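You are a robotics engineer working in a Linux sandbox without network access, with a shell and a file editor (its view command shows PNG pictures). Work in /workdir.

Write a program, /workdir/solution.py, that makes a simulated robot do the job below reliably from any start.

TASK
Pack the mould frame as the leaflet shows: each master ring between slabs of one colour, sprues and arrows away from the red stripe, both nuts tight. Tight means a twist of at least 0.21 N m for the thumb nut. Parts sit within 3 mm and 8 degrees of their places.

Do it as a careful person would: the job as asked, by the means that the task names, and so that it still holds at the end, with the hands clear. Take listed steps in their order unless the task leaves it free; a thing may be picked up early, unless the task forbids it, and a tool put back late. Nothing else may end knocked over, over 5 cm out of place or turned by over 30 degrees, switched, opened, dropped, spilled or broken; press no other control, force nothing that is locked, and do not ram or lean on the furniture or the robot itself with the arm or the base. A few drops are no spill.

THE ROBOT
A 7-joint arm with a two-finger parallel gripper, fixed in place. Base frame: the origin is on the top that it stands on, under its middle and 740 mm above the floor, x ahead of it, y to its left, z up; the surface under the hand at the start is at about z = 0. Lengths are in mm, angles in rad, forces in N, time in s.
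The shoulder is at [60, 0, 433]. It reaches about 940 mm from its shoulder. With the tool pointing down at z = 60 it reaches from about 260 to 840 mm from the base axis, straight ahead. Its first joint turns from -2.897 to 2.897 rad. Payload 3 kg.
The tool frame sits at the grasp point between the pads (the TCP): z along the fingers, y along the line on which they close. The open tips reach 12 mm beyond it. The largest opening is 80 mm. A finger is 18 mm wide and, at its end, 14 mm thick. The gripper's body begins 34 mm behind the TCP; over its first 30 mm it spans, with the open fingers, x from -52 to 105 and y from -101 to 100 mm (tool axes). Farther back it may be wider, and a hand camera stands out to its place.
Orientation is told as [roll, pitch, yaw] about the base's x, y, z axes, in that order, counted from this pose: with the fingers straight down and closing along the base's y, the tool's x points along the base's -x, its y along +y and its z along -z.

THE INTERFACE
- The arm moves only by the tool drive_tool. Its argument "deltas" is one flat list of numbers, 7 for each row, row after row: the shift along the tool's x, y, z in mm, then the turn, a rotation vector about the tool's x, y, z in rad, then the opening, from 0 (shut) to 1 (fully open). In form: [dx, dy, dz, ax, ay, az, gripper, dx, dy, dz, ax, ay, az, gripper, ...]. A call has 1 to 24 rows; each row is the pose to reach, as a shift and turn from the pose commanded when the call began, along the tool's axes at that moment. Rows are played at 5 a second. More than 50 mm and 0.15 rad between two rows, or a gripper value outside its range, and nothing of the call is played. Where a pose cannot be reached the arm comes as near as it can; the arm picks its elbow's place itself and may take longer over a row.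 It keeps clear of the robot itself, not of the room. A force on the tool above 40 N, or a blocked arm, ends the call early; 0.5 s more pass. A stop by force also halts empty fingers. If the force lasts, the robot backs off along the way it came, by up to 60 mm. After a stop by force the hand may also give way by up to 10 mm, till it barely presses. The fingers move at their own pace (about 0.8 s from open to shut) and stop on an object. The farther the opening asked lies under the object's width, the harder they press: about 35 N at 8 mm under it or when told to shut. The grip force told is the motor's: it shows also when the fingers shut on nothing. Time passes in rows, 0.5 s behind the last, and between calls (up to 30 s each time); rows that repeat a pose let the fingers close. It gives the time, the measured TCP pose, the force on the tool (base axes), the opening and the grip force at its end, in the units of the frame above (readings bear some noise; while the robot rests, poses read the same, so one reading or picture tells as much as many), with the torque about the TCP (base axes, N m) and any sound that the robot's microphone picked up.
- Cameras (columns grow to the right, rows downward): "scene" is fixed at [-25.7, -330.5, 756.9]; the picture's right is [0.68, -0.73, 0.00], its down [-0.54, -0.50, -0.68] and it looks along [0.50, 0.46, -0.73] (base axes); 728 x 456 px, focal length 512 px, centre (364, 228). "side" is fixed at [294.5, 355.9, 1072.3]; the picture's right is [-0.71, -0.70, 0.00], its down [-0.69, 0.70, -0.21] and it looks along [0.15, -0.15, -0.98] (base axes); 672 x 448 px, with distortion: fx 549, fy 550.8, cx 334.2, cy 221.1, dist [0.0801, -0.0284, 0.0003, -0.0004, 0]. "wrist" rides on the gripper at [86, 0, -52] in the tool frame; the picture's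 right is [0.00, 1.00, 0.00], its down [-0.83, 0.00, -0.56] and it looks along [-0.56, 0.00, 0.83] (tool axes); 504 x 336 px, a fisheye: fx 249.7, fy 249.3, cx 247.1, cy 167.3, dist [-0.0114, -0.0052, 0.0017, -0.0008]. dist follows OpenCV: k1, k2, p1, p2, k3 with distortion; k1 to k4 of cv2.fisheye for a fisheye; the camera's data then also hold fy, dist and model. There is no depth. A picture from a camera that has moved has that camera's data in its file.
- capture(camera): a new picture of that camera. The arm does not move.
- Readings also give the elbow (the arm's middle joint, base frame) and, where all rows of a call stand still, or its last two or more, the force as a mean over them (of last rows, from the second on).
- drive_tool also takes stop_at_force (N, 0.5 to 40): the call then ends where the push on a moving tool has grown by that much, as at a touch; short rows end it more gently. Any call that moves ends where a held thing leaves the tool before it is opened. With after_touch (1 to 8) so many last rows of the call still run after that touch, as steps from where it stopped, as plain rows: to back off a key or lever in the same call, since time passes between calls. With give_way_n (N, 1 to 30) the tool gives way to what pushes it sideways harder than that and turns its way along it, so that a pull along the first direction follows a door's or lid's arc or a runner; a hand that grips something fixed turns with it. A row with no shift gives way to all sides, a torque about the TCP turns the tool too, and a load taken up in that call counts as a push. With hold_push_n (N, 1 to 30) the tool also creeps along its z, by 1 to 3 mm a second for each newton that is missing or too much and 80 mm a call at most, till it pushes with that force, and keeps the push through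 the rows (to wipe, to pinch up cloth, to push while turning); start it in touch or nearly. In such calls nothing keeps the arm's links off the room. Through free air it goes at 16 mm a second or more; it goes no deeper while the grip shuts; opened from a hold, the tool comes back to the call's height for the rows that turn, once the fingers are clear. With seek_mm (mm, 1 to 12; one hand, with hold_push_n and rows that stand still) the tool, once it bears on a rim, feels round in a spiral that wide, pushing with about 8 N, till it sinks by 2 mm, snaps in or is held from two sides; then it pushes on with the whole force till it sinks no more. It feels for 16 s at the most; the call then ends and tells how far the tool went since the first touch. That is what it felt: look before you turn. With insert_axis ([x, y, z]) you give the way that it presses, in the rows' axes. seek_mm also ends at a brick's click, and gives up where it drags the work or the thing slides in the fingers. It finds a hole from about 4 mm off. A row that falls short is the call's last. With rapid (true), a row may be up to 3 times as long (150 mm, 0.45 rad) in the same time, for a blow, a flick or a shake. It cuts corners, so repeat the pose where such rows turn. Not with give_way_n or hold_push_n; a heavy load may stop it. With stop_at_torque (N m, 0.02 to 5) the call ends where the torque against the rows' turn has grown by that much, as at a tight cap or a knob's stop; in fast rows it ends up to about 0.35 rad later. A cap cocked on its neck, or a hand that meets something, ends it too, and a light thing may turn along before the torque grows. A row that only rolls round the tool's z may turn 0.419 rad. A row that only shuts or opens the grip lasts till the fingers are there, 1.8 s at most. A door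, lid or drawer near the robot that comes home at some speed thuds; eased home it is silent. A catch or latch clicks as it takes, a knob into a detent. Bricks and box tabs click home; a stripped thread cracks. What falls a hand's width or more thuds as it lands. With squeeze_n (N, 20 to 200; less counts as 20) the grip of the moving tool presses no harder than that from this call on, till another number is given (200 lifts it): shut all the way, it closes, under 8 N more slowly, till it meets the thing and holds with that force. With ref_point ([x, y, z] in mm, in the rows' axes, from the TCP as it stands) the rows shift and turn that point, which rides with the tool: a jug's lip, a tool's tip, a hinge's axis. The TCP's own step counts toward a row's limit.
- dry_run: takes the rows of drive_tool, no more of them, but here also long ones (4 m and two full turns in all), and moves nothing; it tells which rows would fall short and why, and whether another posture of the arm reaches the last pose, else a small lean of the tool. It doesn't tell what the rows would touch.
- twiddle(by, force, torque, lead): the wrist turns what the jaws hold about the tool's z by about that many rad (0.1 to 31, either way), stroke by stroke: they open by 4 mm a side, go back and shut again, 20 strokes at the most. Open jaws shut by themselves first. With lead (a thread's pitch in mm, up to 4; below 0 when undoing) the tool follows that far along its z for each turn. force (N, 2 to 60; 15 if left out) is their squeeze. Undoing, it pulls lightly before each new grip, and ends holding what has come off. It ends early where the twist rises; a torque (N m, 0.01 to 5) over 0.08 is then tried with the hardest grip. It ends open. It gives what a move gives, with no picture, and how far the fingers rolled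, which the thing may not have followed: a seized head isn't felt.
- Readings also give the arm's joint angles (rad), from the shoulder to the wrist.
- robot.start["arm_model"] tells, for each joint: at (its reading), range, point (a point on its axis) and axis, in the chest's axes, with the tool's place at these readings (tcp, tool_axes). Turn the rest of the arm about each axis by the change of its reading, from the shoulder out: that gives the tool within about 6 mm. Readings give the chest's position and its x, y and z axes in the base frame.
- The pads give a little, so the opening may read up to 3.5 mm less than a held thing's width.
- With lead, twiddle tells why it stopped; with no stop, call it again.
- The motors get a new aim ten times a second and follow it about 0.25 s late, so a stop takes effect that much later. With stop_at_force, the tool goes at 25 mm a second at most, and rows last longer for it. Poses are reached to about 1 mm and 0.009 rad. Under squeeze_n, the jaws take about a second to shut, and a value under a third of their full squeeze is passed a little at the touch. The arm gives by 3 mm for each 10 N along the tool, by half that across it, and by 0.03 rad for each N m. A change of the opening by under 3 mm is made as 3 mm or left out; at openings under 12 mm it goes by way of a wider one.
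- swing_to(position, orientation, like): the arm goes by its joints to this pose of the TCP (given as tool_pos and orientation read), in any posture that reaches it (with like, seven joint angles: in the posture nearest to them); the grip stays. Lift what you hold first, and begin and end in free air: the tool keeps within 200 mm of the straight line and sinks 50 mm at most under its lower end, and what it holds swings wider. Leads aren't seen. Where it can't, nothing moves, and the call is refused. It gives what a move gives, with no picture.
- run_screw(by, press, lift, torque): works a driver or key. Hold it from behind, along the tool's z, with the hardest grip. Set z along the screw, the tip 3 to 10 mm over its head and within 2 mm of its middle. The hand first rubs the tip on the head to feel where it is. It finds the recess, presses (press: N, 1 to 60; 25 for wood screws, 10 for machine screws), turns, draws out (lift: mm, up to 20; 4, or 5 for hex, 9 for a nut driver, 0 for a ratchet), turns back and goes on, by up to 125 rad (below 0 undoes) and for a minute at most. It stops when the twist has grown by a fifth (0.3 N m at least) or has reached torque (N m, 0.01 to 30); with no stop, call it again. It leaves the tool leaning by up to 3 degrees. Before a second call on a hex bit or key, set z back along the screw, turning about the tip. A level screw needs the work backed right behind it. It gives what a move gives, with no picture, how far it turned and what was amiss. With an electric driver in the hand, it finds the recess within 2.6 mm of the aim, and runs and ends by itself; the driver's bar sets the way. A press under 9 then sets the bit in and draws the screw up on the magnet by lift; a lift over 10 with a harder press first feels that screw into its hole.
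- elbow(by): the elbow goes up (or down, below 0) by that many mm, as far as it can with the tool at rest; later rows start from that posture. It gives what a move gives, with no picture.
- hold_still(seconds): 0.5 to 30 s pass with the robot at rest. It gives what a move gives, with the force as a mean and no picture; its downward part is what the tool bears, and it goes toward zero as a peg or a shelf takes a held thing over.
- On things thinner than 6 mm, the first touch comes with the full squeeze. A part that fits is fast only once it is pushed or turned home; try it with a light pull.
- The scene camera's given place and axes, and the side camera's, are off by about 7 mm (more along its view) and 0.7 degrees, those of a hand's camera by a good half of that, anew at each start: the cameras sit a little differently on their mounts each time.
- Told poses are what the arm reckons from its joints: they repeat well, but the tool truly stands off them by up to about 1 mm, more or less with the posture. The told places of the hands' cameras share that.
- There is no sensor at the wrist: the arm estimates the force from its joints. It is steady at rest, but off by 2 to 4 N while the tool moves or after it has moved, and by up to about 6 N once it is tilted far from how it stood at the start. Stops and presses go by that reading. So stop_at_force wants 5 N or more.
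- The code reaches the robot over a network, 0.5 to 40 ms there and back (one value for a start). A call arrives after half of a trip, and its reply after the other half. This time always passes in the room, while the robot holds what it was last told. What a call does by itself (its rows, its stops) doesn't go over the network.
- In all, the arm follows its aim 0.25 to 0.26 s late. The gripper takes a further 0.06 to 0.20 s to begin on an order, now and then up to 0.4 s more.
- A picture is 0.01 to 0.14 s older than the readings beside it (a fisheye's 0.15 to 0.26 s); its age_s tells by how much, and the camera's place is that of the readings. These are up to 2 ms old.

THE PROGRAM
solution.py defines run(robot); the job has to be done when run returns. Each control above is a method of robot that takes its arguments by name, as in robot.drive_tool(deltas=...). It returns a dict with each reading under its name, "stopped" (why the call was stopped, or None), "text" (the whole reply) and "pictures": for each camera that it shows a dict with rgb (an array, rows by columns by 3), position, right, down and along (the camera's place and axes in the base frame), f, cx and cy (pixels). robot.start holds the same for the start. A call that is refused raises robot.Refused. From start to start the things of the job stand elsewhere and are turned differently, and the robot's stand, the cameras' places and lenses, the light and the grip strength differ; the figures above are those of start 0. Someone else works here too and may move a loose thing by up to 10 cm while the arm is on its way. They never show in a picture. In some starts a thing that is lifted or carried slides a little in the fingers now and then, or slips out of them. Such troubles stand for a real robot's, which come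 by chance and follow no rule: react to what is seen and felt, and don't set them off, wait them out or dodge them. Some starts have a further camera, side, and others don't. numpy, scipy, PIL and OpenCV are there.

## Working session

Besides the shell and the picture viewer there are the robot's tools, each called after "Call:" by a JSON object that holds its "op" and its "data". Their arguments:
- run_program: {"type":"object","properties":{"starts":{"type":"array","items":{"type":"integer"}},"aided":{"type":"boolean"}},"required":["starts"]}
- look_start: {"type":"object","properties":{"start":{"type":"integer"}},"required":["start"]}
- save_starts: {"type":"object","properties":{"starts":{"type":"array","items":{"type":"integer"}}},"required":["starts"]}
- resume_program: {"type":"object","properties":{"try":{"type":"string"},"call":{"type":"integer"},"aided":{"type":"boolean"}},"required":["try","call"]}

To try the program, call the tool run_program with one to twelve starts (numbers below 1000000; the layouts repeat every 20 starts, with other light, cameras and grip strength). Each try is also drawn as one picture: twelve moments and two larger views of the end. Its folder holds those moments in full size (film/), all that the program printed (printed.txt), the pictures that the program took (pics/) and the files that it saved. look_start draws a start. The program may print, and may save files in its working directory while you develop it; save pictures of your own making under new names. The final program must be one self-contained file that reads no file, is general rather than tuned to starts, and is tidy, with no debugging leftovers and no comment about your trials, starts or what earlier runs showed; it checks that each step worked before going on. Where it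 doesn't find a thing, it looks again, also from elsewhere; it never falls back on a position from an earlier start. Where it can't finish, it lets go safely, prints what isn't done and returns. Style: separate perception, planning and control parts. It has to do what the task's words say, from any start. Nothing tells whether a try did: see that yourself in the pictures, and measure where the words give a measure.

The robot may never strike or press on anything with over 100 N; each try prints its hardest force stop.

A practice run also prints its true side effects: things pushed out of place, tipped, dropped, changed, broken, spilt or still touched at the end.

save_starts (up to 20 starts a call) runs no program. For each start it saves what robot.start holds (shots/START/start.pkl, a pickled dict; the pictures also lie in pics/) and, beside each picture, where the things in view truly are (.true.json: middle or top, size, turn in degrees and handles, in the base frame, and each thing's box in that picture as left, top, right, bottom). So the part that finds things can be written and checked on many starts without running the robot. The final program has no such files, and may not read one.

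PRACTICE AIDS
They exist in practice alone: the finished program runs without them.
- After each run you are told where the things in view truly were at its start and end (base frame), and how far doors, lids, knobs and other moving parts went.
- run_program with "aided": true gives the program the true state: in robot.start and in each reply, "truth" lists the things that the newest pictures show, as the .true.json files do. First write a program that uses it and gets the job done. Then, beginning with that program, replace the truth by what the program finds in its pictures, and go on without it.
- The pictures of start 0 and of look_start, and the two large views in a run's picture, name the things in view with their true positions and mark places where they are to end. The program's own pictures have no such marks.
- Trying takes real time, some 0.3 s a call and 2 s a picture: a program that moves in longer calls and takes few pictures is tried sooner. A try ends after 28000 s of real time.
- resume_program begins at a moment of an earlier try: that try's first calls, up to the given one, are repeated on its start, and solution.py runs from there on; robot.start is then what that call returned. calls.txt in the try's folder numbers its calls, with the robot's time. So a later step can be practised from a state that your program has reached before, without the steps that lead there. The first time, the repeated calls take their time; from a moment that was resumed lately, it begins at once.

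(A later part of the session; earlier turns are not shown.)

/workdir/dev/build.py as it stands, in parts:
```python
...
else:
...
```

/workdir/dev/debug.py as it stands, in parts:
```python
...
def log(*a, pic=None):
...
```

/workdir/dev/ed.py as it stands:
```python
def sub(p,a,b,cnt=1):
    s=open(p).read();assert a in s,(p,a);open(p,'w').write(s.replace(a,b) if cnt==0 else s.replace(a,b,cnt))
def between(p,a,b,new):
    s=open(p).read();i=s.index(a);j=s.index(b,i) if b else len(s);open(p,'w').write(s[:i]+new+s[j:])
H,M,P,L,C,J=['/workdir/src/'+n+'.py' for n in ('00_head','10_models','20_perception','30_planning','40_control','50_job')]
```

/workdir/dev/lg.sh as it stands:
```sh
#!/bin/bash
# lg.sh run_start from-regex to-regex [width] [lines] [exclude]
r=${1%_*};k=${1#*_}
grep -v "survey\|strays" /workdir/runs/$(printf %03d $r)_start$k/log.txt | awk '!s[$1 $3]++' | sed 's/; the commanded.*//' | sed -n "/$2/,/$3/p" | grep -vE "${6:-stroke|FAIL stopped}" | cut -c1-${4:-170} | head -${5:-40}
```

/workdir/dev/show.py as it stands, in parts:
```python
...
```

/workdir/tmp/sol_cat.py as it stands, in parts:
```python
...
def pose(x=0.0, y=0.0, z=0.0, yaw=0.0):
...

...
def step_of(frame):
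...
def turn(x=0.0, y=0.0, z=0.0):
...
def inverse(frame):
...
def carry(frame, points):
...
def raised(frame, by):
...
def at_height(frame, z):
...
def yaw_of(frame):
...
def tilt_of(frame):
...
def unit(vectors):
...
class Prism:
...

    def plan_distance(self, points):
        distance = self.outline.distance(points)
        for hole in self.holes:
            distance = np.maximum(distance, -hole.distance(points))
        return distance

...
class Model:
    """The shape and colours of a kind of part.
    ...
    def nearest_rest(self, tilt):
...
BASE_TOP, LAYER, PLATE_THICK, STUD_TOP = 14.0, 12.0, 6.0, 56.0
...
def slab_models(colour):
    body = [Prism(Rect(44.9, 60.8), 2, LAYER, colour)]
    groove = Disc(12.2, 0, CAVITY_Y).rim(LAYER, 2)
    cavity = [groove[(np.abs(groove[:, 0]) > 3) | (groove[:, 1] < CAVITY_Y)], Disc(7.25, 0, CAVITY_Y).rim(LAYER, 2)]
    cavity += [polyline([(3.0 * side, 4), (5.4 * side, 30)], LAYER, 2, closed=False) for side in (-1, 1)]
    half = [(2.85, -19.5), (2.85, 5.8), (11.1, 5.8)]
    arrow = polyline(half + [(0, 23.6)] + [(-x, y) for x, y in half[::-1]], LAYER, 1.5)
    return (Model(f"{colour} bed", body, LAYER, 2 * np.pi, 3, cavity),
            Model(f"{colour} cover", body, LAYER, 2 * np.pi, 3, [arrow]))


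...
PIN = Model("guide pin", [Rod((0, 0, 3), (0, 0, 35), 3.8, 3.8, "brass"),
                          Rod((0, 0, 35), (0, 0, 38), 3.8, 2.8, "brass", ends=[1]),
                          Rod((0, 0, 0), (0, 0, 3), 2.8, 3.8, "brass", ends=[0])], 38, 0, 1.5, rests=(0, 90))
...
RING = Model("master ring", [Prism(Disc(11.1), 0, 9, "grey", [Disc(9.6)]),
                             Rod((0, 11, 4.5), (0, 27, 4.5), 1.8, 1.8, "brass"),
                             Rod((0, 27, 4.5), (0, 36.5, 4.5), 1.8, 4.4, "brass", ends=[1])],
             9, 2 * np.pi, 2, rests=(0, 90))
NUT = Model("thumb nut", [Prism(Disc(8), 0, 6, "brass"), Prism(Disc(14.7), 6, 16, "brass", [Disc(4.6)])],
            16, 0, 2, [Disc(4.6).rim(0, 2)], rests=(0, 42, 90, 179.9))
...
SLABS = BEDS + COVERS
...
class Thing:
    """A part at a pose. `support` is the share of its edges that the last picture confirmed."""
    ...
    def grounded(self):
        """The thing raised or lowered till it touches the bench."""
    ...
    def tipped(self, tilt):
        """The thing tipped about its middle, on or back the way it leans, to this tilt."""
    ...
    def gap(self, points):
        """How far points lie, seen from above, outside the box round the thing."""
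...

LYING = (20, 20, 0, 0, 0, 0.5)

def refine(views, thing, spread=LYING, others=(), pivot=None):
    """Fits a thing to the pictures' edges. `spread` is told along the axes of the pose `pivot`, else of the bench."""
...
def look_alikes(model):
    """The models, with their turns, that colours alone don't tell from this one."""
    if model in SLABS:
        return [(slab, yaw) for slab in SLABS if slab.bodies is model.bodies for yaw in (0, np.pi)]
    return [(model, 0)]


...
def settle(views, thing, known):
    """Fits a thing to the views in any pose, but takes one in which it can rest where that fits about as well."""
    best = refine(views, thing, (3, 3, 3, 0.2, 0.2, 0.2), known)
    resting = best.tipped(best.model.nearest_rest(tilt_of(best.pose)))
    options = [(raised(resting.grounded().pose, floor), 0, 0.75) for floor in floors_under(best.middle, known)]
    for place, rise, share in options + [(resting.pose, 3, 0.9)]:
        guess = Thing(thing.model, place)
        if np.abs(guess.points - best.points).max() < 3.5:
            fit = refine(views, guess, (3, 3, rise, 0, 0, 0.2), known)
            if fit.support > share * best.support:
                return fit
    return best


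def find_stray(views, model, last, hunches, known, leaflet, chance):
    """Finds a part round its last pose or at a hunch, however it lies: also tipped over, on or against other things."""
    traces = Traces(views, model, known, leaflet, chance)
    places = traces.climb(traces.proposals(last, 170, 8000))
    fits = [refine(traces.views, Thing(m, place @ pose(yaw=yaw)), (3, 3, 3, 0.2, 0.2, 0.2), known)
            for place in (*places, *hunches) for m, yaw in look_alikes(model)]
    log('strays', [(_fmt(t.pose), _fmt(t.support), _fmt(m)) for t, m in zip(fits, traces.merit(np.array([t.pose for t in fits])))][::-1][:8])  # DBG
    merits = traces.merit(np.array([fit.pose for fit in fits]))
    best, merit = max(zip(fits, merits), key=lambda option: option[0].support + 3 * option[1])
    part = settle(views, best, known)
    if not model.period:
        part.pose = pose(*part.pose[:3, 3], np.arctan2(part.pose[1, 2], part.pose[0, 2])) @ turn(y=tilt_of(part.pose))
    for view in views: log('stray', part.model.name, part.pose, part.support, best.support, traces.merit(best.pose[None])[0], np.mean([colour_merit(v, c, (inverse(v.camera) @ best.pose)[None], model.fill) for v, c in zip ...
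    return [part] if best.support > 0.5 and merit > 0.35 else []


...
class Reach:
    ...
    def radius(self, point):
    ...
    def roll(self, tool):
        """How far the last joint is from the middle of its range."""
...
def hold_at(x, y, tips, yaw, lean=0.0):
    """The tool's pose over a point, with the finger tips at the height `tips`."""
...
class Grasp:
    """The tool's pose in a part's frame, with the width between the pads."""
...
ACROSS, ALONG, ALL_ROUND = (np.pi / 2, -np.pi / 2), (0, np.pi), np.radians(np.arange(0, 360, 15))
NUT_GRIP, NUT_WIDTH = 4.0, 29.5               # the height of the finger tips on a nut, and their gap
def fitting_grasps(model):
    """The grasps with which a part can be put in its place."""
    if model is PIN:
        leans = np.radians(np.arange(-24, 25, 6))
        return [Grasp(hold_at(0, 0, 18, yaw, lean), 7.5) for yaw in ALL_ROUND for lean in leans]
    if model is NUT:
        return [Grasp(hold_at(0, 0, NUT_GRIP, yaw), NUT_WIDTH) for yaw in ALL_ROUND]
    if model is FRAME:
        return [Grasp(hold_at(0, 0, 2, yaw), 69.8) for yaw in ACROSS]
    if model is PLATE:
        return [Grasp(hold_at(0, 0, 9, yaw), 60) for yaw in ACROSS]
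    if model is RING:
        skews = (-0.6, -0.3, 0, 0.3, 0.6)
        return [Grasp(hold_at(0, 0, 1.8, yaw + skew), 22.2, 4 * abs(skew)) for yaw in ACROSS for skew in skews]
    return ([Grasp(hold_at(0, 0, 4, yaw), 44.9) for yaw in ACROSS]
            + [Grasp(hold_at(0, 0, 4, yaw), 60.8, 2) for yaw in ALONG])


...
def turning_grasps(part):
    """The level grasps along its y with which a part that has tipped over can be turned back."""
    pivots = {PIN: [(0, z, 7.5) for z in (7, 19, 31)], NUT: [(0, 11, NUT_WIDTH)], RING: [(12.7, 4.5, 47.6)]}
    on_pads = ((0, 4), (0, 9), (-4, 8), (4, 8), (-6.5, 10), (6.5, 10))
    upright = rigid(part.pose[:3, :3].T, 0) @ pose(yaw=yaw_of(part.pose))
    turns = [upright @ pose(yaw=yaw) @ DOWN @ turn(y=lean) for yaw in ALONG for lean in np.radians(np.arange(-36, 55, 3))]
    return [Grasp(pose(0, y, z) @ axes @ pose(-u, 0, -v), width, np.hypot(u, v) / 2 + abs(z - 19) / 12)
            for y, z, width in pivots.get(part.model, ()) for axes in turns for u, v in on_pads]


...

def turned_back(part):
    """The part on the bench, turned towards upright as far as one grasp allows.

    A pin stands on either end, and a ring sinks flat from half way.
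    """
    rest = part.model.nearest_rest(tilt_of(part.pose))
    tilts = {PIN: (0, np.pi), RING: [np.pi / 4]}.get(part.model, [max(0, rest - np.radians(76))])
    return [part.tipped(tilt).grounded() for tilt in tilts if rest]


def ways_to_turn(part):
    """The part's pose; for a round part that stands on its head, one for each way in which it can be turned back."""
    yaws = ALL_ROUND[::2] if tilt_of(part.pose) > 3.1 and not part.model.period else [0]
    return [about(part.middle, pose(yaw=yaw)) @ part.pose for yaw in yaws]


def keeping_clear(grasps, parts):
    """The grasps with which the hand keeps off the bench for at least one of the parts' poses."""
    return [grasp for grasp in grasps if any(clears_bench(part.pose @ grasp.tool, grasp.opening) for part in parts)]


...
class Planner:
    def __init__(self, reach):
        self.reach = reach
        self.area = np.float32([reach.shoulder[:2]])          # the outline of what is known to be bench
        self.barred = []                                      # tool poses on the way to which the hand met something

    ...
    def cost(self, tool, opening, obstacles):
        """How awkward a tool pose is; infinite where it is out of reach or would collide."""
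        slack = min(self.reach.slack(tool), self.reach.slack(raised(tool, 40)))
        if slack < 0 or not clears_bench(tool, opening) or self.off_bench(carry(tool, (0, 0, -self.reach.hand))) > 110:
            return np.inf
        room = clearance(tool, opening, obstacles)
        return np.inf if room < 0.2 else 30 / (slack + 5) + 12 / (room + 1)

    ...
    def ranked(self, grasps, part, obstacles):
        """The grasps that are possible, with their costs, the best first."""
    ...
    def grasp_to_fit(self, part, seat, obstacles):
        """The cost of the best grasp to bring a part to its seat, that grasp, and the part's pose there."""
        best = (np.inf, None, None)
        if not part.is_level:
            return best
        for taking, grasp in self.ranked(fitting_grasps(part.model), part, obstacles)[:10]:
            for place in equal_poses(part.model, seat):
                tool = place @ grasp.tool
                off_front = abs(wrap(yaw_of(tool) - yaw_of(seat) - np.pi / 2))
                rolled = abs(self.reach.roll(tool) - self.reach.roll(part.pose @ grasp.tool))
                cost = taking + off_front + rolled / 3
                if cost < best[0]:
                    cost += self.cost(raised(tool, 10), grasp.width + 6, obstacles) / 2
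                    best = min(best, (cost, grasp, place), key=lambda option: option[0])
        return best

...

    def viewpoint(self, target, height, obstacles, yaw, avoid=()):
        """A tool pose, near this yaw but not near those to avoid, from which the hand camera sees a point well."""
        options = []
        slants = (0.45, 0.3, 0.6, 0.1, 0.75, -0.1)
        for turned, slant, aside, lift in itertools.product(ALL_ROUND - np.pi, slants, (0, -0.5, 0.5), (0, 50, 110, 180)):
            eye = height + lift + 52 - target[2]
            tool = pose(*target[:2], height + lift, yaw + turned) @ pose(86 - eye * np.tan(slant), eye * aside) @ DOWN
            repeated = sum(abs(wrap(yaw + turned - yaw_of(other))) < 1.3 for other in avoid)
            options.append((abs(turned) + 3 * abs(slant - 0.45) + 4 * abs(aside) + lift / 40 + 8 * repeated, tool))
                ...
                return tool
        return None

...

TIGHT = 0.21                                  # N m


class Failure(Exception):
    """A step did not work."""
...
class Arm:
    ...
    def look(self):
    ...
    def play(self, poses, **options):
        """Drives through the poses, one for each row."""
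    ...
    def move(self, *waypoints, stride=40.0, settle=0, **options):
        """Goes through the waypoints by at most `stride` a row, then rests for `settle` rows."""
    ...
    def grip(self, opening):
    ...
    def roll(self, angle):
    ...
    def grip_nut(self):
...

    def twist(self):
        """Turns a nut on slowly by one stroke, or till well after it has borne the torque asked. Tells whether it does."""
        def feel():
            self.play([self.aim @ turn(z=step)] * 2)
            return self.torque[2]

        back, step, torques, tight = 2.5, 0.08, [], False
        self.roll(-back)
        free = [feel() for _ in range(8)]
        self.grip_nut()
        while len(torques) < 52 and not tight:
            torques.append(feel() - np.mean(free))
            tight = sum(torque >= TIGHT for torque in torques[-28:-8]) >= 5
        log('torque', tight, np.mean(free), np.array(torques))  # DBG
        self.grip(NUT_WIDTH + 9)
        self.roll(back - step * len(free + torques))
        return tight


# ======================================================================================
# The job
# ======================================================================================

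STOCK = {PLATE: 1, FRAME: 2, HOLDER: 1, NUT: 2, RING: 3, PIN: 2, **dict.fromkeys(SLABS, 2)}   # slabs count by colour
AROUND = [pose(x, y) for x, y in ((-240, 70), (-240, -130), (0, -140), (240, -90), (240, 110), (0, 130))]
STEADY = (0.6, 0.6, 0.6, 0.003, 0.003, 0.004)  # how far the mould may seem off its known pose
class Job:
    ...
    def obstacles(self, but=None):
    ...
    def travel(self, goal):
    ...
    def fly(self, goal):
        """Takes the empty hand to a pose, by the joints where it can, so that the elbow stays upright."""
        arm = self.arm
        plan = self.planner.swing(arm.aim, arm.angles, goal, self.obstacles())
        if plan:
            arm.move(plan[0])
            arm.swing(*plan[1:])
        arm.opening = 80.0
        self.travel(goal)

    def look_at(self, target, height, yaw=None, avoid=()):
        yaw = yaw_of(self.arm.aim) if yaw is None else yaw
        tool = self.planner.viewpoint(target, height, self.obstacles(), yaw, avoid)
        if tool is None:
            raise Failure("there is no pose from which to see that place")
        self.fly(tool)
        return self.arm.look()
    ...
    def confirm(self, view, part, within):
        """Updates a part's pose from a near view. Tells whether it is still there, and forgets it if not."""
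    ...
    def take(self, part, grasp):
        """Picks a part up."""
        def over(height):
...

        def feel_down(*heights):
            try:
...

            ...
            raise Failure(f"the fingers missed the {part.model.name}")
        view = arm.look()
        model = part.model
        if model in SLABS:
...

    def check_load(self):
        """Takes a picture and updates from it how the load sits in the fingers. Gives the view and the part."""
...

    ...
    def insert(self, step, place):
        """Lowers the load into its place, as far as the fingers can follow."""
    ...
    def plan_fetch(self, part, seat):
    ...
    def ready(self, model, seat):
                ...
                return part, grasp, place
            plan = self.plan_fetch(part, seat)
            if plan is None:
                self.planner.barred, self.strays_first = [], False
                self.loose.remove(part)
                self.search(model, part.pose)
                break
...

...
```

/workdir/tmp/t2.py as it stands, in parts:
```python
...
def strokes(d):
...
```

View /workdir/tmp/a.png

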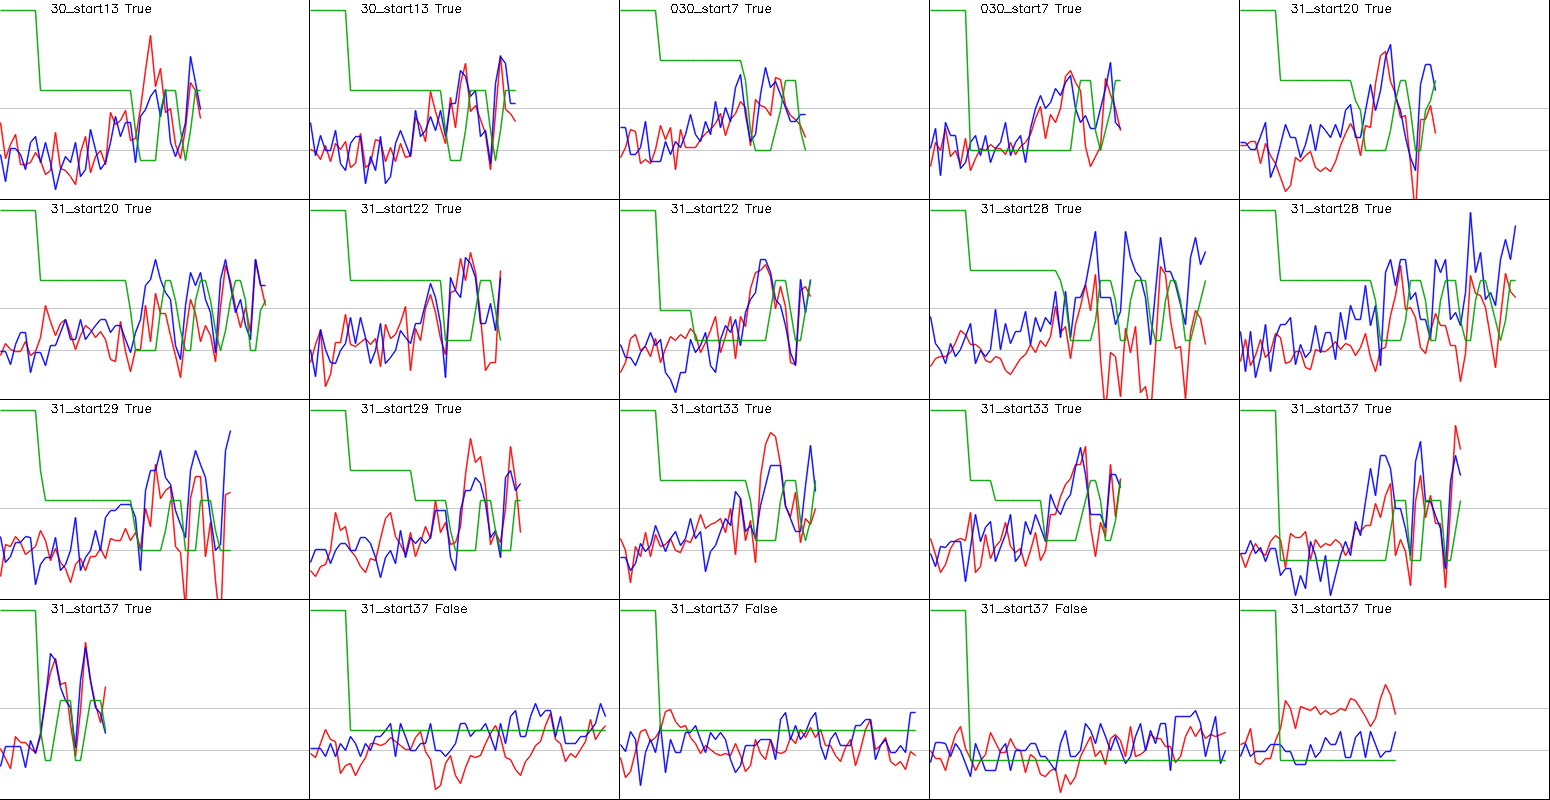

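```bash
cd /workdir && cat > tmp/e4.py <<'EOF'
import sys;sys.path.insert(0,'dev')
from ed import *
between(C,'''    def twist(self):''',None,'''    def twist(self):
        """Turns a nut on slowly by one stroke, or till it is tight, and tells whether it is.

        A tight nut bears more than the torque asked, and stands while the fingers ride over its knurls.
        """
        def feel():
            self.play([self.aim @ turn(z=step)] * 2)
            return (self.torque[2] + step_of(inverse(self.pose) @ self.aim)[5] / WRIST_GIVE) / 2

        back, step, torques, widths, tight = 2.5, 0.08, [], [], False
        self.roll(-back)
        free = [feel() for _ in range(8)]
        self.grip_nut()
        while len(torques) < 52 and not tight:
            torques.append(feel() - np.mean(free))
            widths.append(self.width)
            rises = np.diff(widths[-20:])
            tight = sum(torque > TIGHT for torque in torques[-20:]) >= 3 and rises[rises > 0.15].sum() > 1
        log('torque', tight, np.mean(free), np.array(torques))  # DBG
        self.grip(NUT_WIDTH + 9)
        self.roll(back - step * len(free + torques))
        return tight


''')
sub(C,'''TIGHT = 0.21                                  # N m
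''','''TIGHT = 0.21                                  # N m
WRIST_GIVE = 0.03                             # rad for each N m
''')
EOF
python3 tmp/e4.py; cat > tmp/t3.py <<'EOF'
from t2 import *
for d in sorted(glob.glob('runs/03[01]_*')+glob.glob('runs/029*')):
    for ok,free,S in strokes(d):
        A=free+S;yaw=np.unwrap([r[3][2] for r in A]);lag=yaw+0.08*np.arange(len(A));tq=(np.array([r[5][2] for r in A])+lag/.03)/2;tq=(tq-tq[:8].mean())[8:];w=np.array([r[6] for r in S]);n=None
        for k in range(1,len(S)+1):
            r=np.diff(w[:k][-20:])
            if (tq[:k][-20:]>.21).sum()>=3 and r[r>.15].sum()>1: n=k;break
        print(d[5:],ok,len(S),n,(tq[-20:]>.21).sum(),tq.max().round(2),' '.join('%d'%round(x*10) for x in np.diff(w)[-16:]))
EOF
python3 tmp/t3.py; dev/lg.sh 31_3 "step 7" "step 8" 200 30 "stroke|FAIL stopped|inhand"
```

```text
030_start13 True 33 32 7 0.43 0 0 -4 -3 0 0 0 5 2 0 0 -4 -3 3 4 0
030_start13 True 34 32 9 0.46 0 -4 -3 0 0 3 4 0 0 0 -4 -3 3 4 0 0
030_start7 True 30 None 7 0.34 0 0 0 -2 -5 -2 0 0 0 2 2 3 0 0 -5 -2
030_start7 True 31 29 9 0.38 0 0 0 0 0 0 4 3 0 0 -5 -2 2 2 3 0
031_start20 True 32 30 9 0.47 -1 -4 0 0 0 0 2 3 2 0 -3 -4 0 4 1 2
031_start20 True 46 32 9 0.45 0 5 2 0 -2 -3 -2 2 3 2 0 -2 -5 0 4 1
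031_start22 True 31 None 10 0.47 0 0 0 0 -6 0 0 0 0 0 3 3 0 0 -3 -3
031_start22 True 31 31 10 0.44 0 0 0 0 0 0 0 3 3 0 0 -3 -3 0 3 3
031_start28 True 48 33 10 0.48 4 2 0 0 -4 -2 0 4 2 0 -2 -4 0 2 2 2
031_start28 True 48 33 11 0.53 4 2 0 0 -4 -2 0 4 2 0 -2 -2 -2 2 4 0
031_start29 True 39 None 11 0.44 0 0 2 3 0 0 -5 0 0 5 0 0 -3 -2 0 0
031_start29 True 35 None 10 0.46 0 -3 -2 0 0 0 0 5 0 0 -3 -2 0 0 5 0
031_start33 True 32 32 10 0.51 0 0 -2 -4 0 0 0 0 4 2 0 0 -4 -2 2 4
031_start33 True 31 31 10 0.47 -4 0 0 0 0 0 0 2 2 2 0 -2 -4 0 2 4
031_start37 True 37 30 11 0.55 0 3 3 0 0 -6 0 0 6 0 0 0 -6 0 3 3
031_start37 True 14 11 9 0.53 -3 0 3 3 0 0 -6 0 3 3 0 0 -3
031_start37 False 52 None 0 0.19 0 0 0 0 0 0 0 0 0 0 0 0 0 0 0 0
031_start37 False 52 None 0 0.15 0 0 0 0 0 0 0 0 0 0 0 0 0 0 0 0
031_start37 False 52 None 0 0.14 0 0 0 0 0 0 0 0 0 0 0 0 0 0 0 0
031_start37 True 24 None 0 0.16 0 0 0 0 0 0 0 0 0 0 0 0 0 0 0 0
410 679s == step 7 master ring real 892
413 683s confirm master ring [-0.03 -0.52 -0.15|-1 0 -1] 0.71 0.63 #106
423 696s stray master ring [526.5 -185.4 9.2|yaw -72.9 tilt 55.4] 0.71 0.71 0.45 0.63 #107
423 696s FAIL the hand cannot get at the master ring
424 696s recover 80.00 [525.1 -191.9 139.9|yaw 76.3 tilt 179.7] #113
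428 716s confirm master ring [('master ring', '[-0.12 0.34 0.00|0 0 -9]', '0.86', '0.94')] #114
428 716s grasp 5.46 [0.0 0.0 13.8|yaw -90.0 tilt 180.0]
431 720s confirm master ring [-2.69 -2.29 0.00|0 0 20] 0.00 -0.00 #115
431 720s FAIL the master ring is gone from its place
432 720s recover 31.90 [414.6 -137.8 38.9|yaw 4.3 tilt 179.9] #116
443 736s stray master ring [436.3 -86.2 0.0|yaw 81.9 tilt 0.0] 0.88 0.87 0.70 0.76 #117
446 752s confirm master ring [('master ring', '[0.21 -0.20 0.00|0 -0 -3]', '0.90', '0.89')] #123
446 752s grasp 3.62 [0.0 0.0 13.8|yaw 90.0 tilt 180.0]
449 757s confirm master ring [-0.00 -0.13 0.00|0 0 -4] 0.84 0.83 #124
452 761s shut 22.00 [-0.45 -0.18 -0.36|-1 -4 8] 0.70 #125
455 769s DROP 24 38 [5.1 -42.7 43.0|yaw 61.4 tilt 0.2]
455 769s FAIL dropped
456 769s recover 0.00 [454.4 -201.2 56.5|yaw -28.2 tilt 179.7] #126
468 788s stray master ring [461.5 -157.5 0.0|yaw -109.4 tilt 0.0] 0.80 0.77 0.69 0.80 #127
471 808s confirm master ring [('master ring', '[-0.05 0.02 0.00|-0 0 -1]', '0.78', '0.92')] #133
471 808s grasp 5.77 [0.0 0.0 13.8|yaw 72.8 tilt 180.0]
474 813s confirm master ring [0.33 0.42 0.00|0 0 2] 0.78 0.79 #134
477 817s shut 21.50 [-0.03 -0.13 -0.05|-3 0 -1] 0.61 #135
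480 822s align [-0.91 -0.08 -0.32|-2 -0 5] mould [-0.07 -0.63 -0.10|1 -1 -1] 0.69 #136
485 828s sunk 0.26 (0.90 -0.10 0.30)
491 834s placed [-0.04 -0.37 -0.16|-0 1 30] 0.85 0.79 #137
491 834s == step 8 master ring real 1057
```

```bash
cd /workdir && sed -i 's/rises\[rises > 0.15\].sum() > 1$/rises[rises > 0.15].sum() > 0.85/' src/40_control.py && for k in 3 28 20 22; do echo "-- $k"; dev/lg.sh 31_$k "step 6" "step 9" 230 200 | grep -E "DROP|stray|fetch|FAIL [^d]|!!|recover" | head -$((k==3?14:12)); done
```

```text
-- 3
319 490s DROP 32 54 [-42.3 -52.7 58.7|yaw 73.1 tilt 0.3]
320 490s recover 0.00 [502.1 -191.5 72.5|yaw 0.7 tilt 179.7] #68
331 508s stray master ring [511.4 -185.6 8.8|yaw -80.8 tilt 52.3] 0.64 0.66 0.48 0.63 #69
334 524s fetch [2.3 10.6 16.0|yaw 169.9 tilt 133.6] [511.9 -185.6 8.8|yaw -79.4 tilt 52.3] [547.9 -167.5 8.4|yaw -77.9 tilt 45.0] tools [522.6 -172.3 18.0|yaw 100.6 tilt 174.0] [558.6 -155.6 19.2|yaw 100.5 tilt 178.2]
339 535s FAIL the fingers missed the master ring
340 535s recover 21.50 [524.4 -172.9 22.5|yaw 100.4 tilt 173.5] #77
352 550s stray master ring [526.7 -185.3 8.8|yaw -73.4 tilt 54.5] 0.67 0.65 0.45 0.67 #78
355 567s fetch [-0.9 11.3 16.3|yaw 169.6 tilt 149.0] [526.5 -185.5 8.8|yaw -73.5 tilt 54.5] [544.5 -149.5 8.2|yaw -71.5 tilt 45.0] tools [535.1 -168.8 15.0|yaw 106.5 tilt 156.0] [553.2 -134.0 16.9|yaw 106.3 tilt 165.3]
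360 580s !! drive_tool stopped in row 6: the force on the tool changed by as much as was asked
361 580s recover 58.00 [535.7 -168.1 22.7|yaw 106.8 tilt 155.9] #86
372 594s stray master ring [526.8 -185.6 8.7|yaw -73.3 tilt 55.7] 0.68 0.69 0.46 0.68 #87
385 629s stray master ring [526.7 -185.3 9.5|yaw -72.8 tilt 56.8] 0.56 0.56 0.43 0.61 #94
385 629s FAIL the hand cannot get at the master ring
386 629s recover 80.00 [533.4 -187.3 139.9|yaw 166.6 tilt 179.9] #100
-- 28
321 524s stray master ring [153.5 481.3 0.0|yaw -171.8 tilt 0.0] 0.72 0.74 0.57 0.71 #62
332 552s DROP 1 18 [-16.3 -72.7 38.6|yaw -62.7 tilt 0.3]
333 552s recover 0.00 [171.2 476.9 52.3|yaw 116.1 tilt 179.9] #71
345 569s stray master ring [153.0 479.8 0.0|yaw -171.6 tilt 0.0] 0.74 0.70 0.63 0.74 #72
376 629s !! drive_tool stopped in row 6: the force on the tool changed by as much as was asked
377 629s recover 32.10 [124.9 375.5 23.8|yaw -115.9 tilt 179.7] #85
388 642s stray master ring [127.0 377.4 0.0|yaw -177.0 tilt 0.0] 0.66 0.64 0.61 0.73 #86
395 667s !! drive_tool stopped in row 6: the force on the tool changed by as much as was asked
396 667s recover 32.70 [127.0 378.1 24.1|yaw 127.2 tilt 179.8] #94
407 680s stray master ring [127.3 377.0 0.0|yaw -176.7 tilt 0.0] 0.69 0.66 0.64 0.76 #95
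410 698s fetch [0.0 12.7 13.2|yaw 180.0 tilt 180.0] [126.9 377.1 0.0|yaw -177.0 tilt 0.0] [144.9 377.1 0.0|yaw -177.0 tilt 0.0] tools [127.6 364.4 13.2|yaw 3.0 tilt 180.0] [145.6 364.4 13.2|yaw 3.0 tilt 180.0]
-- 20
437 740s DROP 23 51 [-68.6 -69.4 58.1|yaw 106.0 tilt 0.3]
438 740s recover 0.00 [497.9 249.1 71.8|yaw 77.6 tilt 179.8] #109
449 753s stray master ring [492.0 258.9 14.8|yaw -11.3 tilt 165.6] 0.63 0.65 0.62 0.78 #110
462 780s stray master ring [493.07 256.99 0.00|-0 0 -189] 0.58 0.56 0.55 0.69 #117
462 780s FAIL the hand cannot get at the master ring
463 780s recover 80.00 [492.1 252.6 140.1|yaw 92.3 tilt 179.7] #123
-- 22
339 519s DROP 16 49 [-58.7 -83.9 48.2|yaw 144.6 tilt 0.3]
340 519s recover 0.00 [515.0 218.7 61.8|yaw 99.7 tilt 179.8] #71
352 533s stray master ring [512.1 227.5 14.1|yaw 20.4 tilt 164.0] 0.61 0.60 0.59 0.74 #72
365 561s stray master ring [512.7 227.6 14.4|yaw 19.9 tilt 167.6] 0.52 0.53 0.56 0.73 #79
365 561s FAIL the hand cannot get at the master ring
366 561s recover 80.00 [513.1 220.7 140.2|yaw 99.5 tilt 179.7] #85
402 621s stray master ring [513.2 226.9 16.0|yaw 21.0 tilt 169.4] 0.58 0.60 0.58 0.74 #92
402 621s FAIL the hand cannot get at the master ring
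403 621s recover 80.00 [507.2 227.5 140.2|yaw 2.1 tilt 179.8] #98
417 657s stray master ring [513.5 226.1 1.7|yaw 21.0 tilt 0.0] 0.49 0.54 0.62 0.76 #100
417 657s FAIL the hand cannot get at the master ring
418 657s recover 80.00 [519.0 230.1 139.4|yaw -148.3 tilt 179.8] #106
```

```bash
cd /workdir && python3 dev/build.py && python3 dev/show.py 31_3 z150 69 70 z260 76 85 r31_28 z260 84 93 r31_20 z130 110 111 r31_22 72 73 74 100
```

```text
(no output)
```

View /workdir/tmp/a.png

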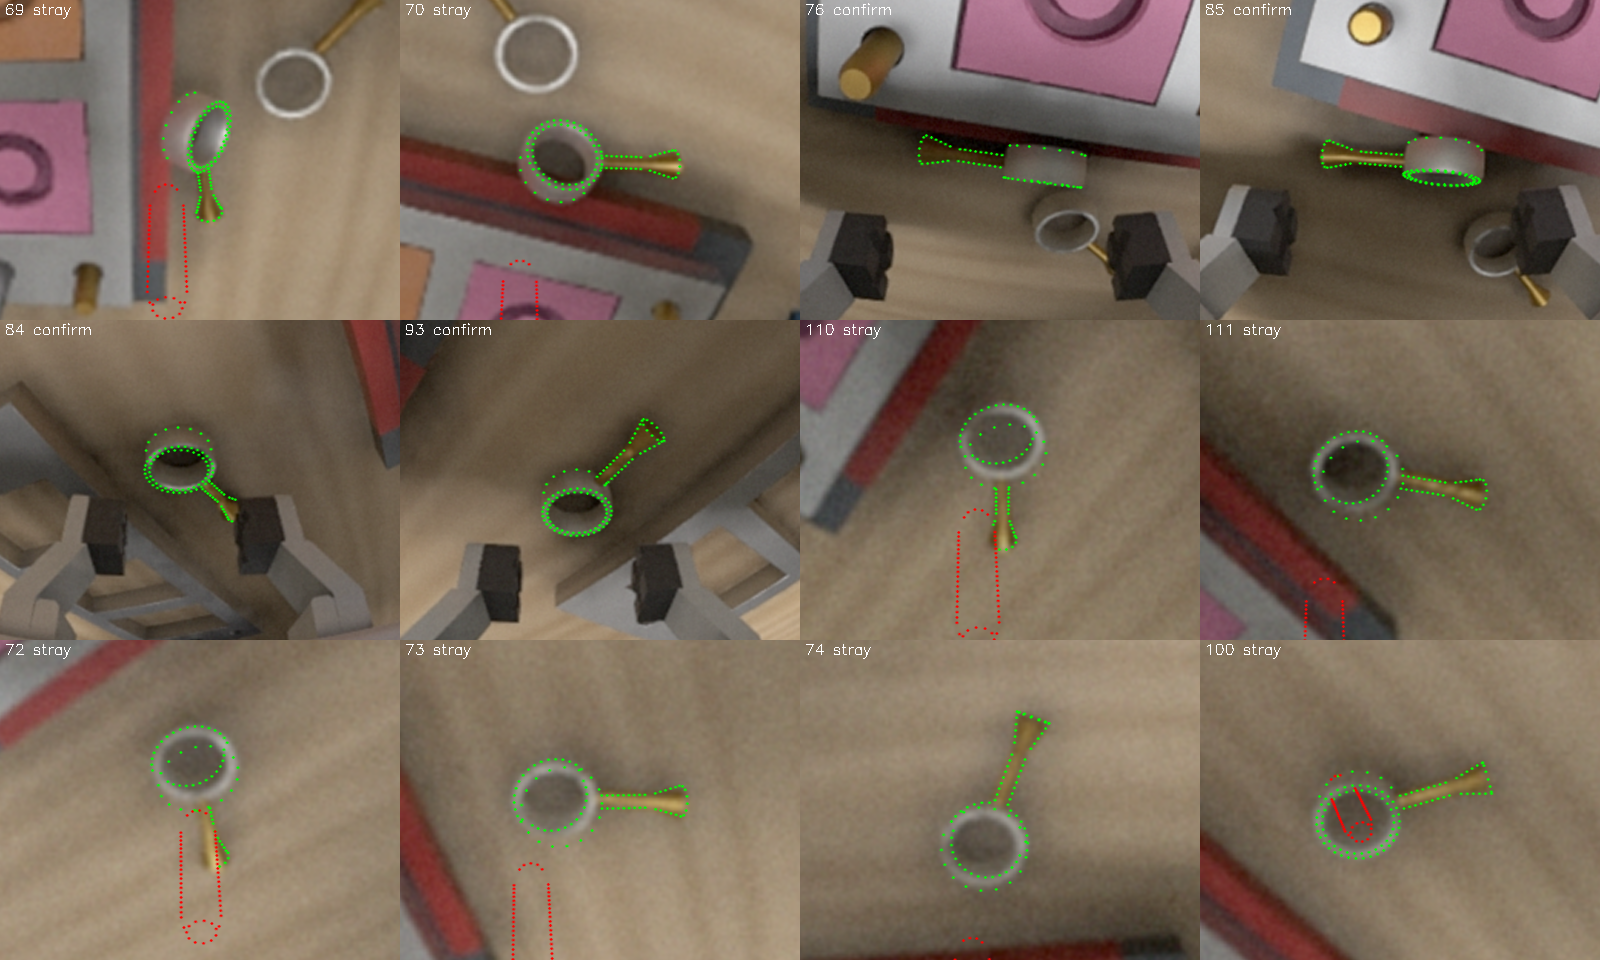

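```bash
cd /workdir && grep -E "stock window|confirm window|stray window" runs/031_start28/log.txt | awk '!s[$1 $3 $6]++' | cut -c1-150 | head -8; awk '$1>=372 && $1<=376 || $1>=391 && $1<=395' runs/031_start28/log.txt | cut -c1-140; grep -E "^(376|395) " runs/031_start28/replies.txt | cut -c1-190; cat dev/straytest.py; cat tmp/dbg1.py
```

```text
20 36s stock window frame [271.9 191.9 0.0|yaw 99.1 tilt 0.0] 0.93 0.98
30 78s stock window frame [53.0 315.6 0.0|yaw 89.4 tilt 0.0] 0.90 0.99
87 171s confirm window frame [('window frame', '[-0.21 -3.01 0.00|0 0 1]', '0.91', '0.99')] #16
91 181s confirm window frame [-0.51 0.50 0.00|0 0 -1] 0.91 0.99 #17
456 759s confirm window frame [('window frame', '[-0.75 -0.42 0.00|0 0 -2]', '0.66', '0.97')] #109
459 765s confirm window frame [0.17 0.58 0.00|0 0 4] 0.72 0.98 #110
477 786s stray window frame [69.8 344.4 0.0|yaw -90.9 tilt 0.0] 0.88 0.96 0.72 0.91 #113
480 804s confirm window frame [('window frame', '[0.1 -0.1 0.0|yaw 180.0 tilt 0.0]', '0.96', '0.98')] #119
372 622s confirm master ring [('master ring', '[2.11 0.32 0.00|0 0 112]', '0.82', '0.92')] #83
372 622s grasp 11.98 [0.0 0.0 13.8|yaw 55.6 tilt 180.0]
375 628s confirm master ring [1.71 1.20 0.00|0 0 81] 0.44 0.65 #84
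376 629s !! drive_tool stopped in row 6: the force on the tool changed by as much as was asked; the commanded pose now lies on the row's lin
376 629s FAIL stopped in row 6: the force on the tool changed by as much as was asked; the commanded pose now lies on the row's line, as far
391 660s confirm master ring [('master ring', '[-0.05 0.49 0.00|0 -0 29]', '0.77', '0.92')] #92
391 660s grasp 13.00 [0.0 0.0 13.8|yaw -55.6 tilt 180.0]
394 665s confirm master ring [0.13 -0.54 0.00|0 0 -36] 0.67 0.94 #93
395 667s !! drive_tool stopped in row 6: the force on the tool changed by as much as was asked; the commanded pose now lies on the row's lin
395 667s FAIL stopped in row 6: the force on the tool changed by as much as was asked; the commanded pose now lies on the row's line, as far
376 drive_tool {'stop_at_force': 11} rows 9 t 629.4 p [124.9, 375.5, 23.8] o [-0.005, 0.0, -2.023] F [-2.4, -0.3, 0.1] M [-0.06, -0.32, 0.13] g 32.1 0.2 q [1.391, 0.696, -0.021, 2.587, -0.12
395 drive_tool {'stop_at_force': 11} rows 9 t 667.0 p [127.0, 378.1, 24.1] o [0.002, 0.002, 2.22] F [-0.4, -0.2, 0.9] M [-0.23, -0.1, 0.06] g 32.7 0.0 q [1.396, 0.695, -0.002, 2.58, -0.005, 
"""straytest.py [seed=N] [only=word] run[:pic] ... -> repeats the stray searches of runs offline"""
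from util import *
import time,re
s=loaddbg();ims=[];HUNCH=[];neg=0
def parse(txt):
    n=[float(x) for x in re.findall(r'-?\d+\.?\d*',txt[txt.index('['):txt.index(']')])]
    return s.pose(*n[:3],np.radians(n[3])) if 'yaw' in txt else s.motion([*n[:3],*np.array(n[3:])/1e3])
def cases(run):
    g=pics(s,run);L=open(rundir(run)+'/log.txt').read().splitlines();drop=None;prev=None;seen=None
    for i,l in enumerate(L):
        if 's == step' in l: st=g.states[int(l.split()[4])];mould=s._unpack(st['mould']);sp=s.packing_steps()[int(l.split()[4])];HUNCH[:]=[s.raised(mould.pose@sp.seat,h) for h in (0,sp.rest)]
        if ' DROP ' in l: drop=mould.pose@parse(l)
        if ' stray ' in l and ' stray ' not in L[i-1]:
            k=int(l.split('#')[-1]);V=[g(k+d)[0] for d in range(3)];old=g(k)[1][0]
            if seen is not None and seen.model is old.model and s.apart(seen.pose,old.pose)<6 and drop is None: continue
            seen=old
            known=[s.Thing(t.model,mould.pose@t.pose) for t in mould.model.things]+[t for t in g(k+3)[1] if not isinstance(t.model,s.Stack) and not(t.model.bodies is old.model.bodies and s.apart(t.pose,old.pose)<1)]
            last=g(k)[1][1].pose if len(g(k)[1])>1 else drop if drop is not None else s.pose(10,-15,20)@s.pose(*old.pose[:3,3],s.yaw_of(old.pose)+.1)
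            yield k,V,old,last,known,st['leaflet'].astype(float),drop is not None
            drop=None
if __name__=='__main__':
  only='';seed=0
  for a in sys.argv[1:]:
    if a=='neg': neg=1;continue
    if a.startswith('only='): only=a[5:];continue
    if a.startswith('seed='): seed=int(a[5:]);continue
    run,_,want=a.partition(':')
    for k,V,old,last,known,leaf,dropped in cases(run):
        if want and str(k) not in want.split(',') or only not in old.model.name or old.support<.45 and (neg or not dropped): continue
        t=time.time();s._LOG.clear();s._PICS.clear();f=s.find_stray(V,old.model,last,HUNCH,known+[old]*neg,leaf,np.random.default_rng(seed));T=s._unpack(s._PICS[0]['things'][0])
        d=np.linalg.norm(T.middle-old.middle);same=d<2.5 and T.model is old.model and T.support>old.support-.08
        res='/'.join(s._LOG[1].split()[-5:-1])
        if not neg and not same or want:
            print('\n',run,k,T.model.name,'%.0fs'%(time.time()-t),s._fmt(T.pose),res,'old',s._fmt(old.pose),'%.2f'%old.support,flush=True)
            for v in V: u=v.project(T.middle);w=int(min(420,max(80,T.model.span*1.8)));ims.append(overlay(s,v,[T],260/w,(*u,w,w*.8)))
        else: print(T.model.name.split()[-1],res,end=' ',flush=True)
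  if ims: sheet(ims[:24],6,'/workdir/tmp/a.png')
import sys;sys.path.insert(0,'dev')
from util import *
s=loaddbg()
class R: pass
def job(run,k):
    r=R();r.start=pickle.load(open('shots/%d/start.pkl'%(int(run.split('_')[1])%20),'rb'));j=s.Job(r)
    s._restore(j,pickle.load(open(rundir(run)+'/dbg.pkl','rb'))['states'][k]);return j
if __name__=='__main__':
    j=job('21_0',9);f=j.on_bench(s.FRAME)[0];print(f.pose[:3,3]);
    for y in (0,1,2): print(j.planner.viewpoint(f.pose[:3,3],90,j.obstacles(),y) is None)
    for run,k,m in (('21_5',7,s.RING),('21_9',11,s.COVERS[1])):
        j=job(run,k);seat=j.mould.pose@s.packing_steps()[k].seat
        for t in j.on_bench(m):
            O=j.obstacles(t);print(s._fmt(t.pose))
            G=s.fetching_grasps(m);G=sorted(G,key=lambda g:-j.reach.slack(t.pose@g.tool))[:10]
            for g in G: print('  ',s._fmt(g.tool),'slack %.1f %.1f clear %.1f'%(j.reach.slack(t.pose@g.tool),j.reach.slack(s.raised(t.pose@g.tool,40)),s.clearance(t.pose@g.tool,g.opening,O)),'place %.1f %.1f'%(j.reach.slack(s.raised(seat@g.tool,10)),s.clearance(s.raised(seat@g.tool,10),g.width+6,O)))
```

```bash
cd /workdir && cat > tmp/e5.py <<'EOF'
import sys;sys.path.insert(0,'dev')
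from ed import *
sub(M,'''    return (Model(f"{colour} bed", body, LAYER, 2 * np.pi, 3, cavity),
            Model(f"{colour} cover", body, LAYER, 2 * np.pi, 3, [arrow]))''','''    return [Model(f"{colour} {kind}", body, LAYER, 2 * np.pi, 3, marks, rests=(0, 90, 179.9))
            for kind, marks in (("bed", cavity), ("cover", [arrow]))]''')
sub(P,'''    def plan_distance(self, points):
        return self.model.plan_distance(carry(inverse(self.pose), points))
''','''    def turned_over(self):
        return Thing(self.model, self.pose @ pose(z=self.model.low[2] + self.model.high[2]) @ turn(y=np.pi))

    def plan_distance(self, points):
        return self.model.plan_distance(carry(inverse(self.pose), points))
''')
sub(P,'''    fits = [refine(traces.views, Thing(m, place @ pose(yaw=yaw)), (3, 3, 3, 0.2, 0.2, 0.2), known)
            for place in (*places, *hunches) for m, yaw in look_alikes(model)]
''','''    options = [Thing(m, place @ pose(yaw=yaw)) for place in (*places, *hunches) for m, yaw in look_alikes(model)]
    options += [option.turned_over() for option in options]
    fits = [refine(traces.views, option, ANYHOW, known) for option in options
            if tilt_of(option.pose) < max(1.6, model.rests[-1] + 0.03)]
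''')
sub(P,'''    best = refine(views, thing, (3, 3, 3, 0.2, 0.2, 0.2), known)''','''    best = refine(views, thing, ANYHOW, known)''')
sub(P,'''LYING = (20, 20, 0, 0, 0, 0.5)''','''LYING, ANYHOW = (20, 20, 0, 0, 0, 0.5), (3, 3, 3, 0.2, 0.2, 0.2)''')
sub(P,'''    part = settle(views, best, known)
''','''    part = settle(views, best if tilt_of(best.pose) < 1 else Thing(model, best.pose), known)
''')
between(L,'''def turned_back(part):''','''def keeping_clear''','''def turned_back(part):
    """The part on the bench, turned towards upright as far as one grasp allows.

    A pin stands on either end, and a ring sinks flat from half way.
    """
    rest = part.model.nearest_rest(tilt_of(part.pose))
    swing = np.radians(76 if part.model is NUT else 82)
    tilts = {PIN: (0, np.pi), RING: [np.pi / 4]}.get(part.model, [max(0, rest - swing)])
    return [part.tipped(tilt).grounded() for tilt in tilts if rest]


def ways_to_turn(part):
    """The part's pose; for a part that lies on its head, one for each way in which it can be turned back."""
    if tilt_of(part.pose) < 3.1:
        return [part.pose]
    yaws = np.add(yaw_of(part.pose), ALONG if part.model.period else ALL_ROUND[::2])
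    return [pose(*part.pose[:3, 3], yaw) @ turn(y=part.model.rests[-1]) for yaw in yaws]


''')
sub(L,'''    pivots = {PIN: [(0, z, 7.5) for z in (7, 19, 31)], NUT: [(0, 11, NUT_WIDTH)], RING: [(12.7, 4.5, 47.6)]}
''','''    pivots = {PIN: [(0, z, 7.5) for z in (7, 19, 31)], NUT: [(0, 11, NUT_WIDTH)], RING: [(12.7, 4.5, 47.6)],
              **dict.fromkeys(SLABS, [(0, 7, 60.8)])}
''')
sub(L,'''        return [Grasp(hold_at(0, 0, 1.8, yaw + skew), 22.2, 4 * abs(skew)) for yaw in ACROSS for skew in skews]
    return ([Grasp(hold_at(0, 0, 4, yaw), 44.9) for yaw in ACROSS]
            + [Grasp(hold_at(0, 0, 4, yaw), 60.8, 2) for yaw in ALONG])
''','''        holds = [(1.8, yaw + skew, 22.2, 4 * abs(skew)) for yaw in ACROSS for skew in (-0.6, -0.3, 0, 0.3, 0.6)]
    else:
        holds = [(4, yaw, 44.9, 0) for yaw in ACROSS] + [(4, yaw, 60.8, 2) for yaw in ALONG]
    return [Grasp(hold_at(0, 0, tips, yaw), width, cost + (10 - spare) / 3, spare)
            for tips, yaw, width, cost in holds for spare in (10, 6)]
''')
sub(L,'''        skews = (-0.6, -0.3, 0, 0.3, 0.6)
''','')
sub(L,'''return np.inf if room < 0.2 else''','''return np.inf if room < 1 else''')
sub(L,'''self.ranked(fitting_grasps(part.model), part, obstacles)[:10]''','''self.ranked(fitting_grasps(part.model), part, obstacles)[:14]''')
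sub(L,'''    def viewpoint(self, target''','''    def drag(self, part, obstacles):
        """Two poses of the shut fingers: on top of a part, and where they have drawn it into the open; or None."""
        points, options = part.points, []
        walls = obstacles[obstacles[:, 2] > points[:, 2].min() + 3]

        def openness(shift):
            gaps = [Thing(part.model, pose(*share * shift) @ part.pose).gap(walls).min() for share in (0.3, 1)]
            return np.minimum(gaps, 20).sum() - abs(self.reach.radius(part.middle + shift) - 500) / 10

        shift = max((carry(pose(yaw=yaw), (35, 0, 0)) for yaw in ALL_ROUND), key=openness)
        tops = points[points[:, 2] > points[:, 2].max() - 0.7]
        for top, yaw, aside in itertools.product(tops[::len(tops) // 12 + 1], ALL_ROUND, (0, -6, 6)):
            tool = hold_at(*top[:2], top[2] - 1.5, yaw) @ pose(aside)
            ends = tool, pose(*shift) @ tool
            off_middle = np.linalg.norm(np.cross(top - part.middle, unit(shift))[2])
            options.append((sum(self.cost(end, 1, obstacles) for end in ends) + (abs(aside) + off_middle) / 4, ends))
        cost, ends = min(options, key=lambda option: option[0])
        return ends if cost < np.inf else None

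    def viewpoint(self, target''')
between(J,'''        def feel_down(*heights):''','''        view = arm.look()
        model = part.model''','''        arm = self.arm
        arm.opening, self.last = grasp.opening, part.pose
        self.planner.barred.append(over(0))
        self.travel(at_height(over(25), max(over(25)[2, 3], 72)))
        arm.move(over(25), stride=5, settle=3, stop_at_force=12)
        if not self.confirm(arm.look(), part, 2.5):
            raise Failure(f"the {part.model.name} is gone from its place")
        self.loose.remove(part)
        arm.move(over(20), over(0), stride=5, settle=2, stop_at_force=10)
        arm.grip(0.0)
        if not grasp.width - 5 < arm.width < (grasp.width + grasp.opening) / 2:
            raise Failure(f"the fingers missed the {part.model.name}")
        self.planner.barred = []
''')
sub(J,'''        if model in SLABS:
            model = squashed''','''        if model in SLABS and arm.width > 30:
            model = squashed''')
sub(J,'''        """Picks a part up."""''','''        """Picks a part up. A grasp that fails stays barred."""''')
sub(L,'''# tool poses on the way to which the hand met something''','''# the tool's poses in grasps that have just failed''')
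sub(J,'''    def check_load(self):''','''    def drag(self, part):
        """Draws a part that can't be gripped into the open with the finger tips, if they get at it. Tells whether."""
        arm, ends = self.arm, self.planner.drag(part, self.obstacles(part))
        log('drag', part.pose, *(ends or ()))  # DBG
        self.planner.barred, self.last = [], part.pose
        self.loose.remove(part)
        if ends:
            self.travel(at_height(ends[0], max(ends[0][2, 3] + 20, 72)))
            arm.grip(1.0)
            arm.move(raised(ends[0], 6), stride=5, stop_at_force=10)
            arm.move(ends[0], stride=2)
            arm.move(ends[1], stride=4, stop_at_force=15)
            arm.move(raised(arm.aim, 30), stride=15)
        return bool(ends)

    def check_load(self):''')
sub(J,'''            plan = self.plan_fetch(part, seat)
            if plan is None:
                self.planner.barred, self.strays_first = [], False
                self.loose.remove(part)
''','''            plan = self.plan_fetch(part, seat) if len(self.planner.barred) < 3 else None
            if plan is None:
                self.strays_first = self.drag(part)
''')
EOF
python3 tmp/e5.py; grep -h "stock .* \(bed\|cover\)" runs/02[5-9]*/log.txt runs/03*/log.txt | awk '{print $(NF-1)}' | sort -n | uniq -c | head -12 | tr '\n' ' '; echo; grep -h "confirm .* \(bed\|cover\) \[('" runs/02[5-9]*/log.txt runs/03*/log.txt | awk -F"'" '{print $6}' | sort -n | uniq -c | head -8 | tr '\n' ' '; echo; grep -h -B30 "placed" runs/02[7-9]*/log.txt runs/03*/log.txt | grep -E "placed" | awk '{print $(NF-2), $(NF-1)}' | sort -n | head -14 | tr '\n' ';'
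```

```text
      1 0.42       1 0.43       2 0.46       1 0.47       1 0.51       1 0.82       1 0.85       1 0.86       3 0.87       4 0.88       3 0.89       8 0.90 
      1 0.40       2 0.41       2 0.43       1 0.77       1 0.78       1 0.79       4 0.80       3 0.81 
0.25 0.00;0.28 -0.09;0.30 -0.09;0.32 -0.12;0.35 0.29;0.36 -0.11;0.41 0.92;0.52 0.88;0.59 0.00;0.60 0.91;0.62 0.59;0.62 0.88;0.62 0.91;0.64 0.91;
```

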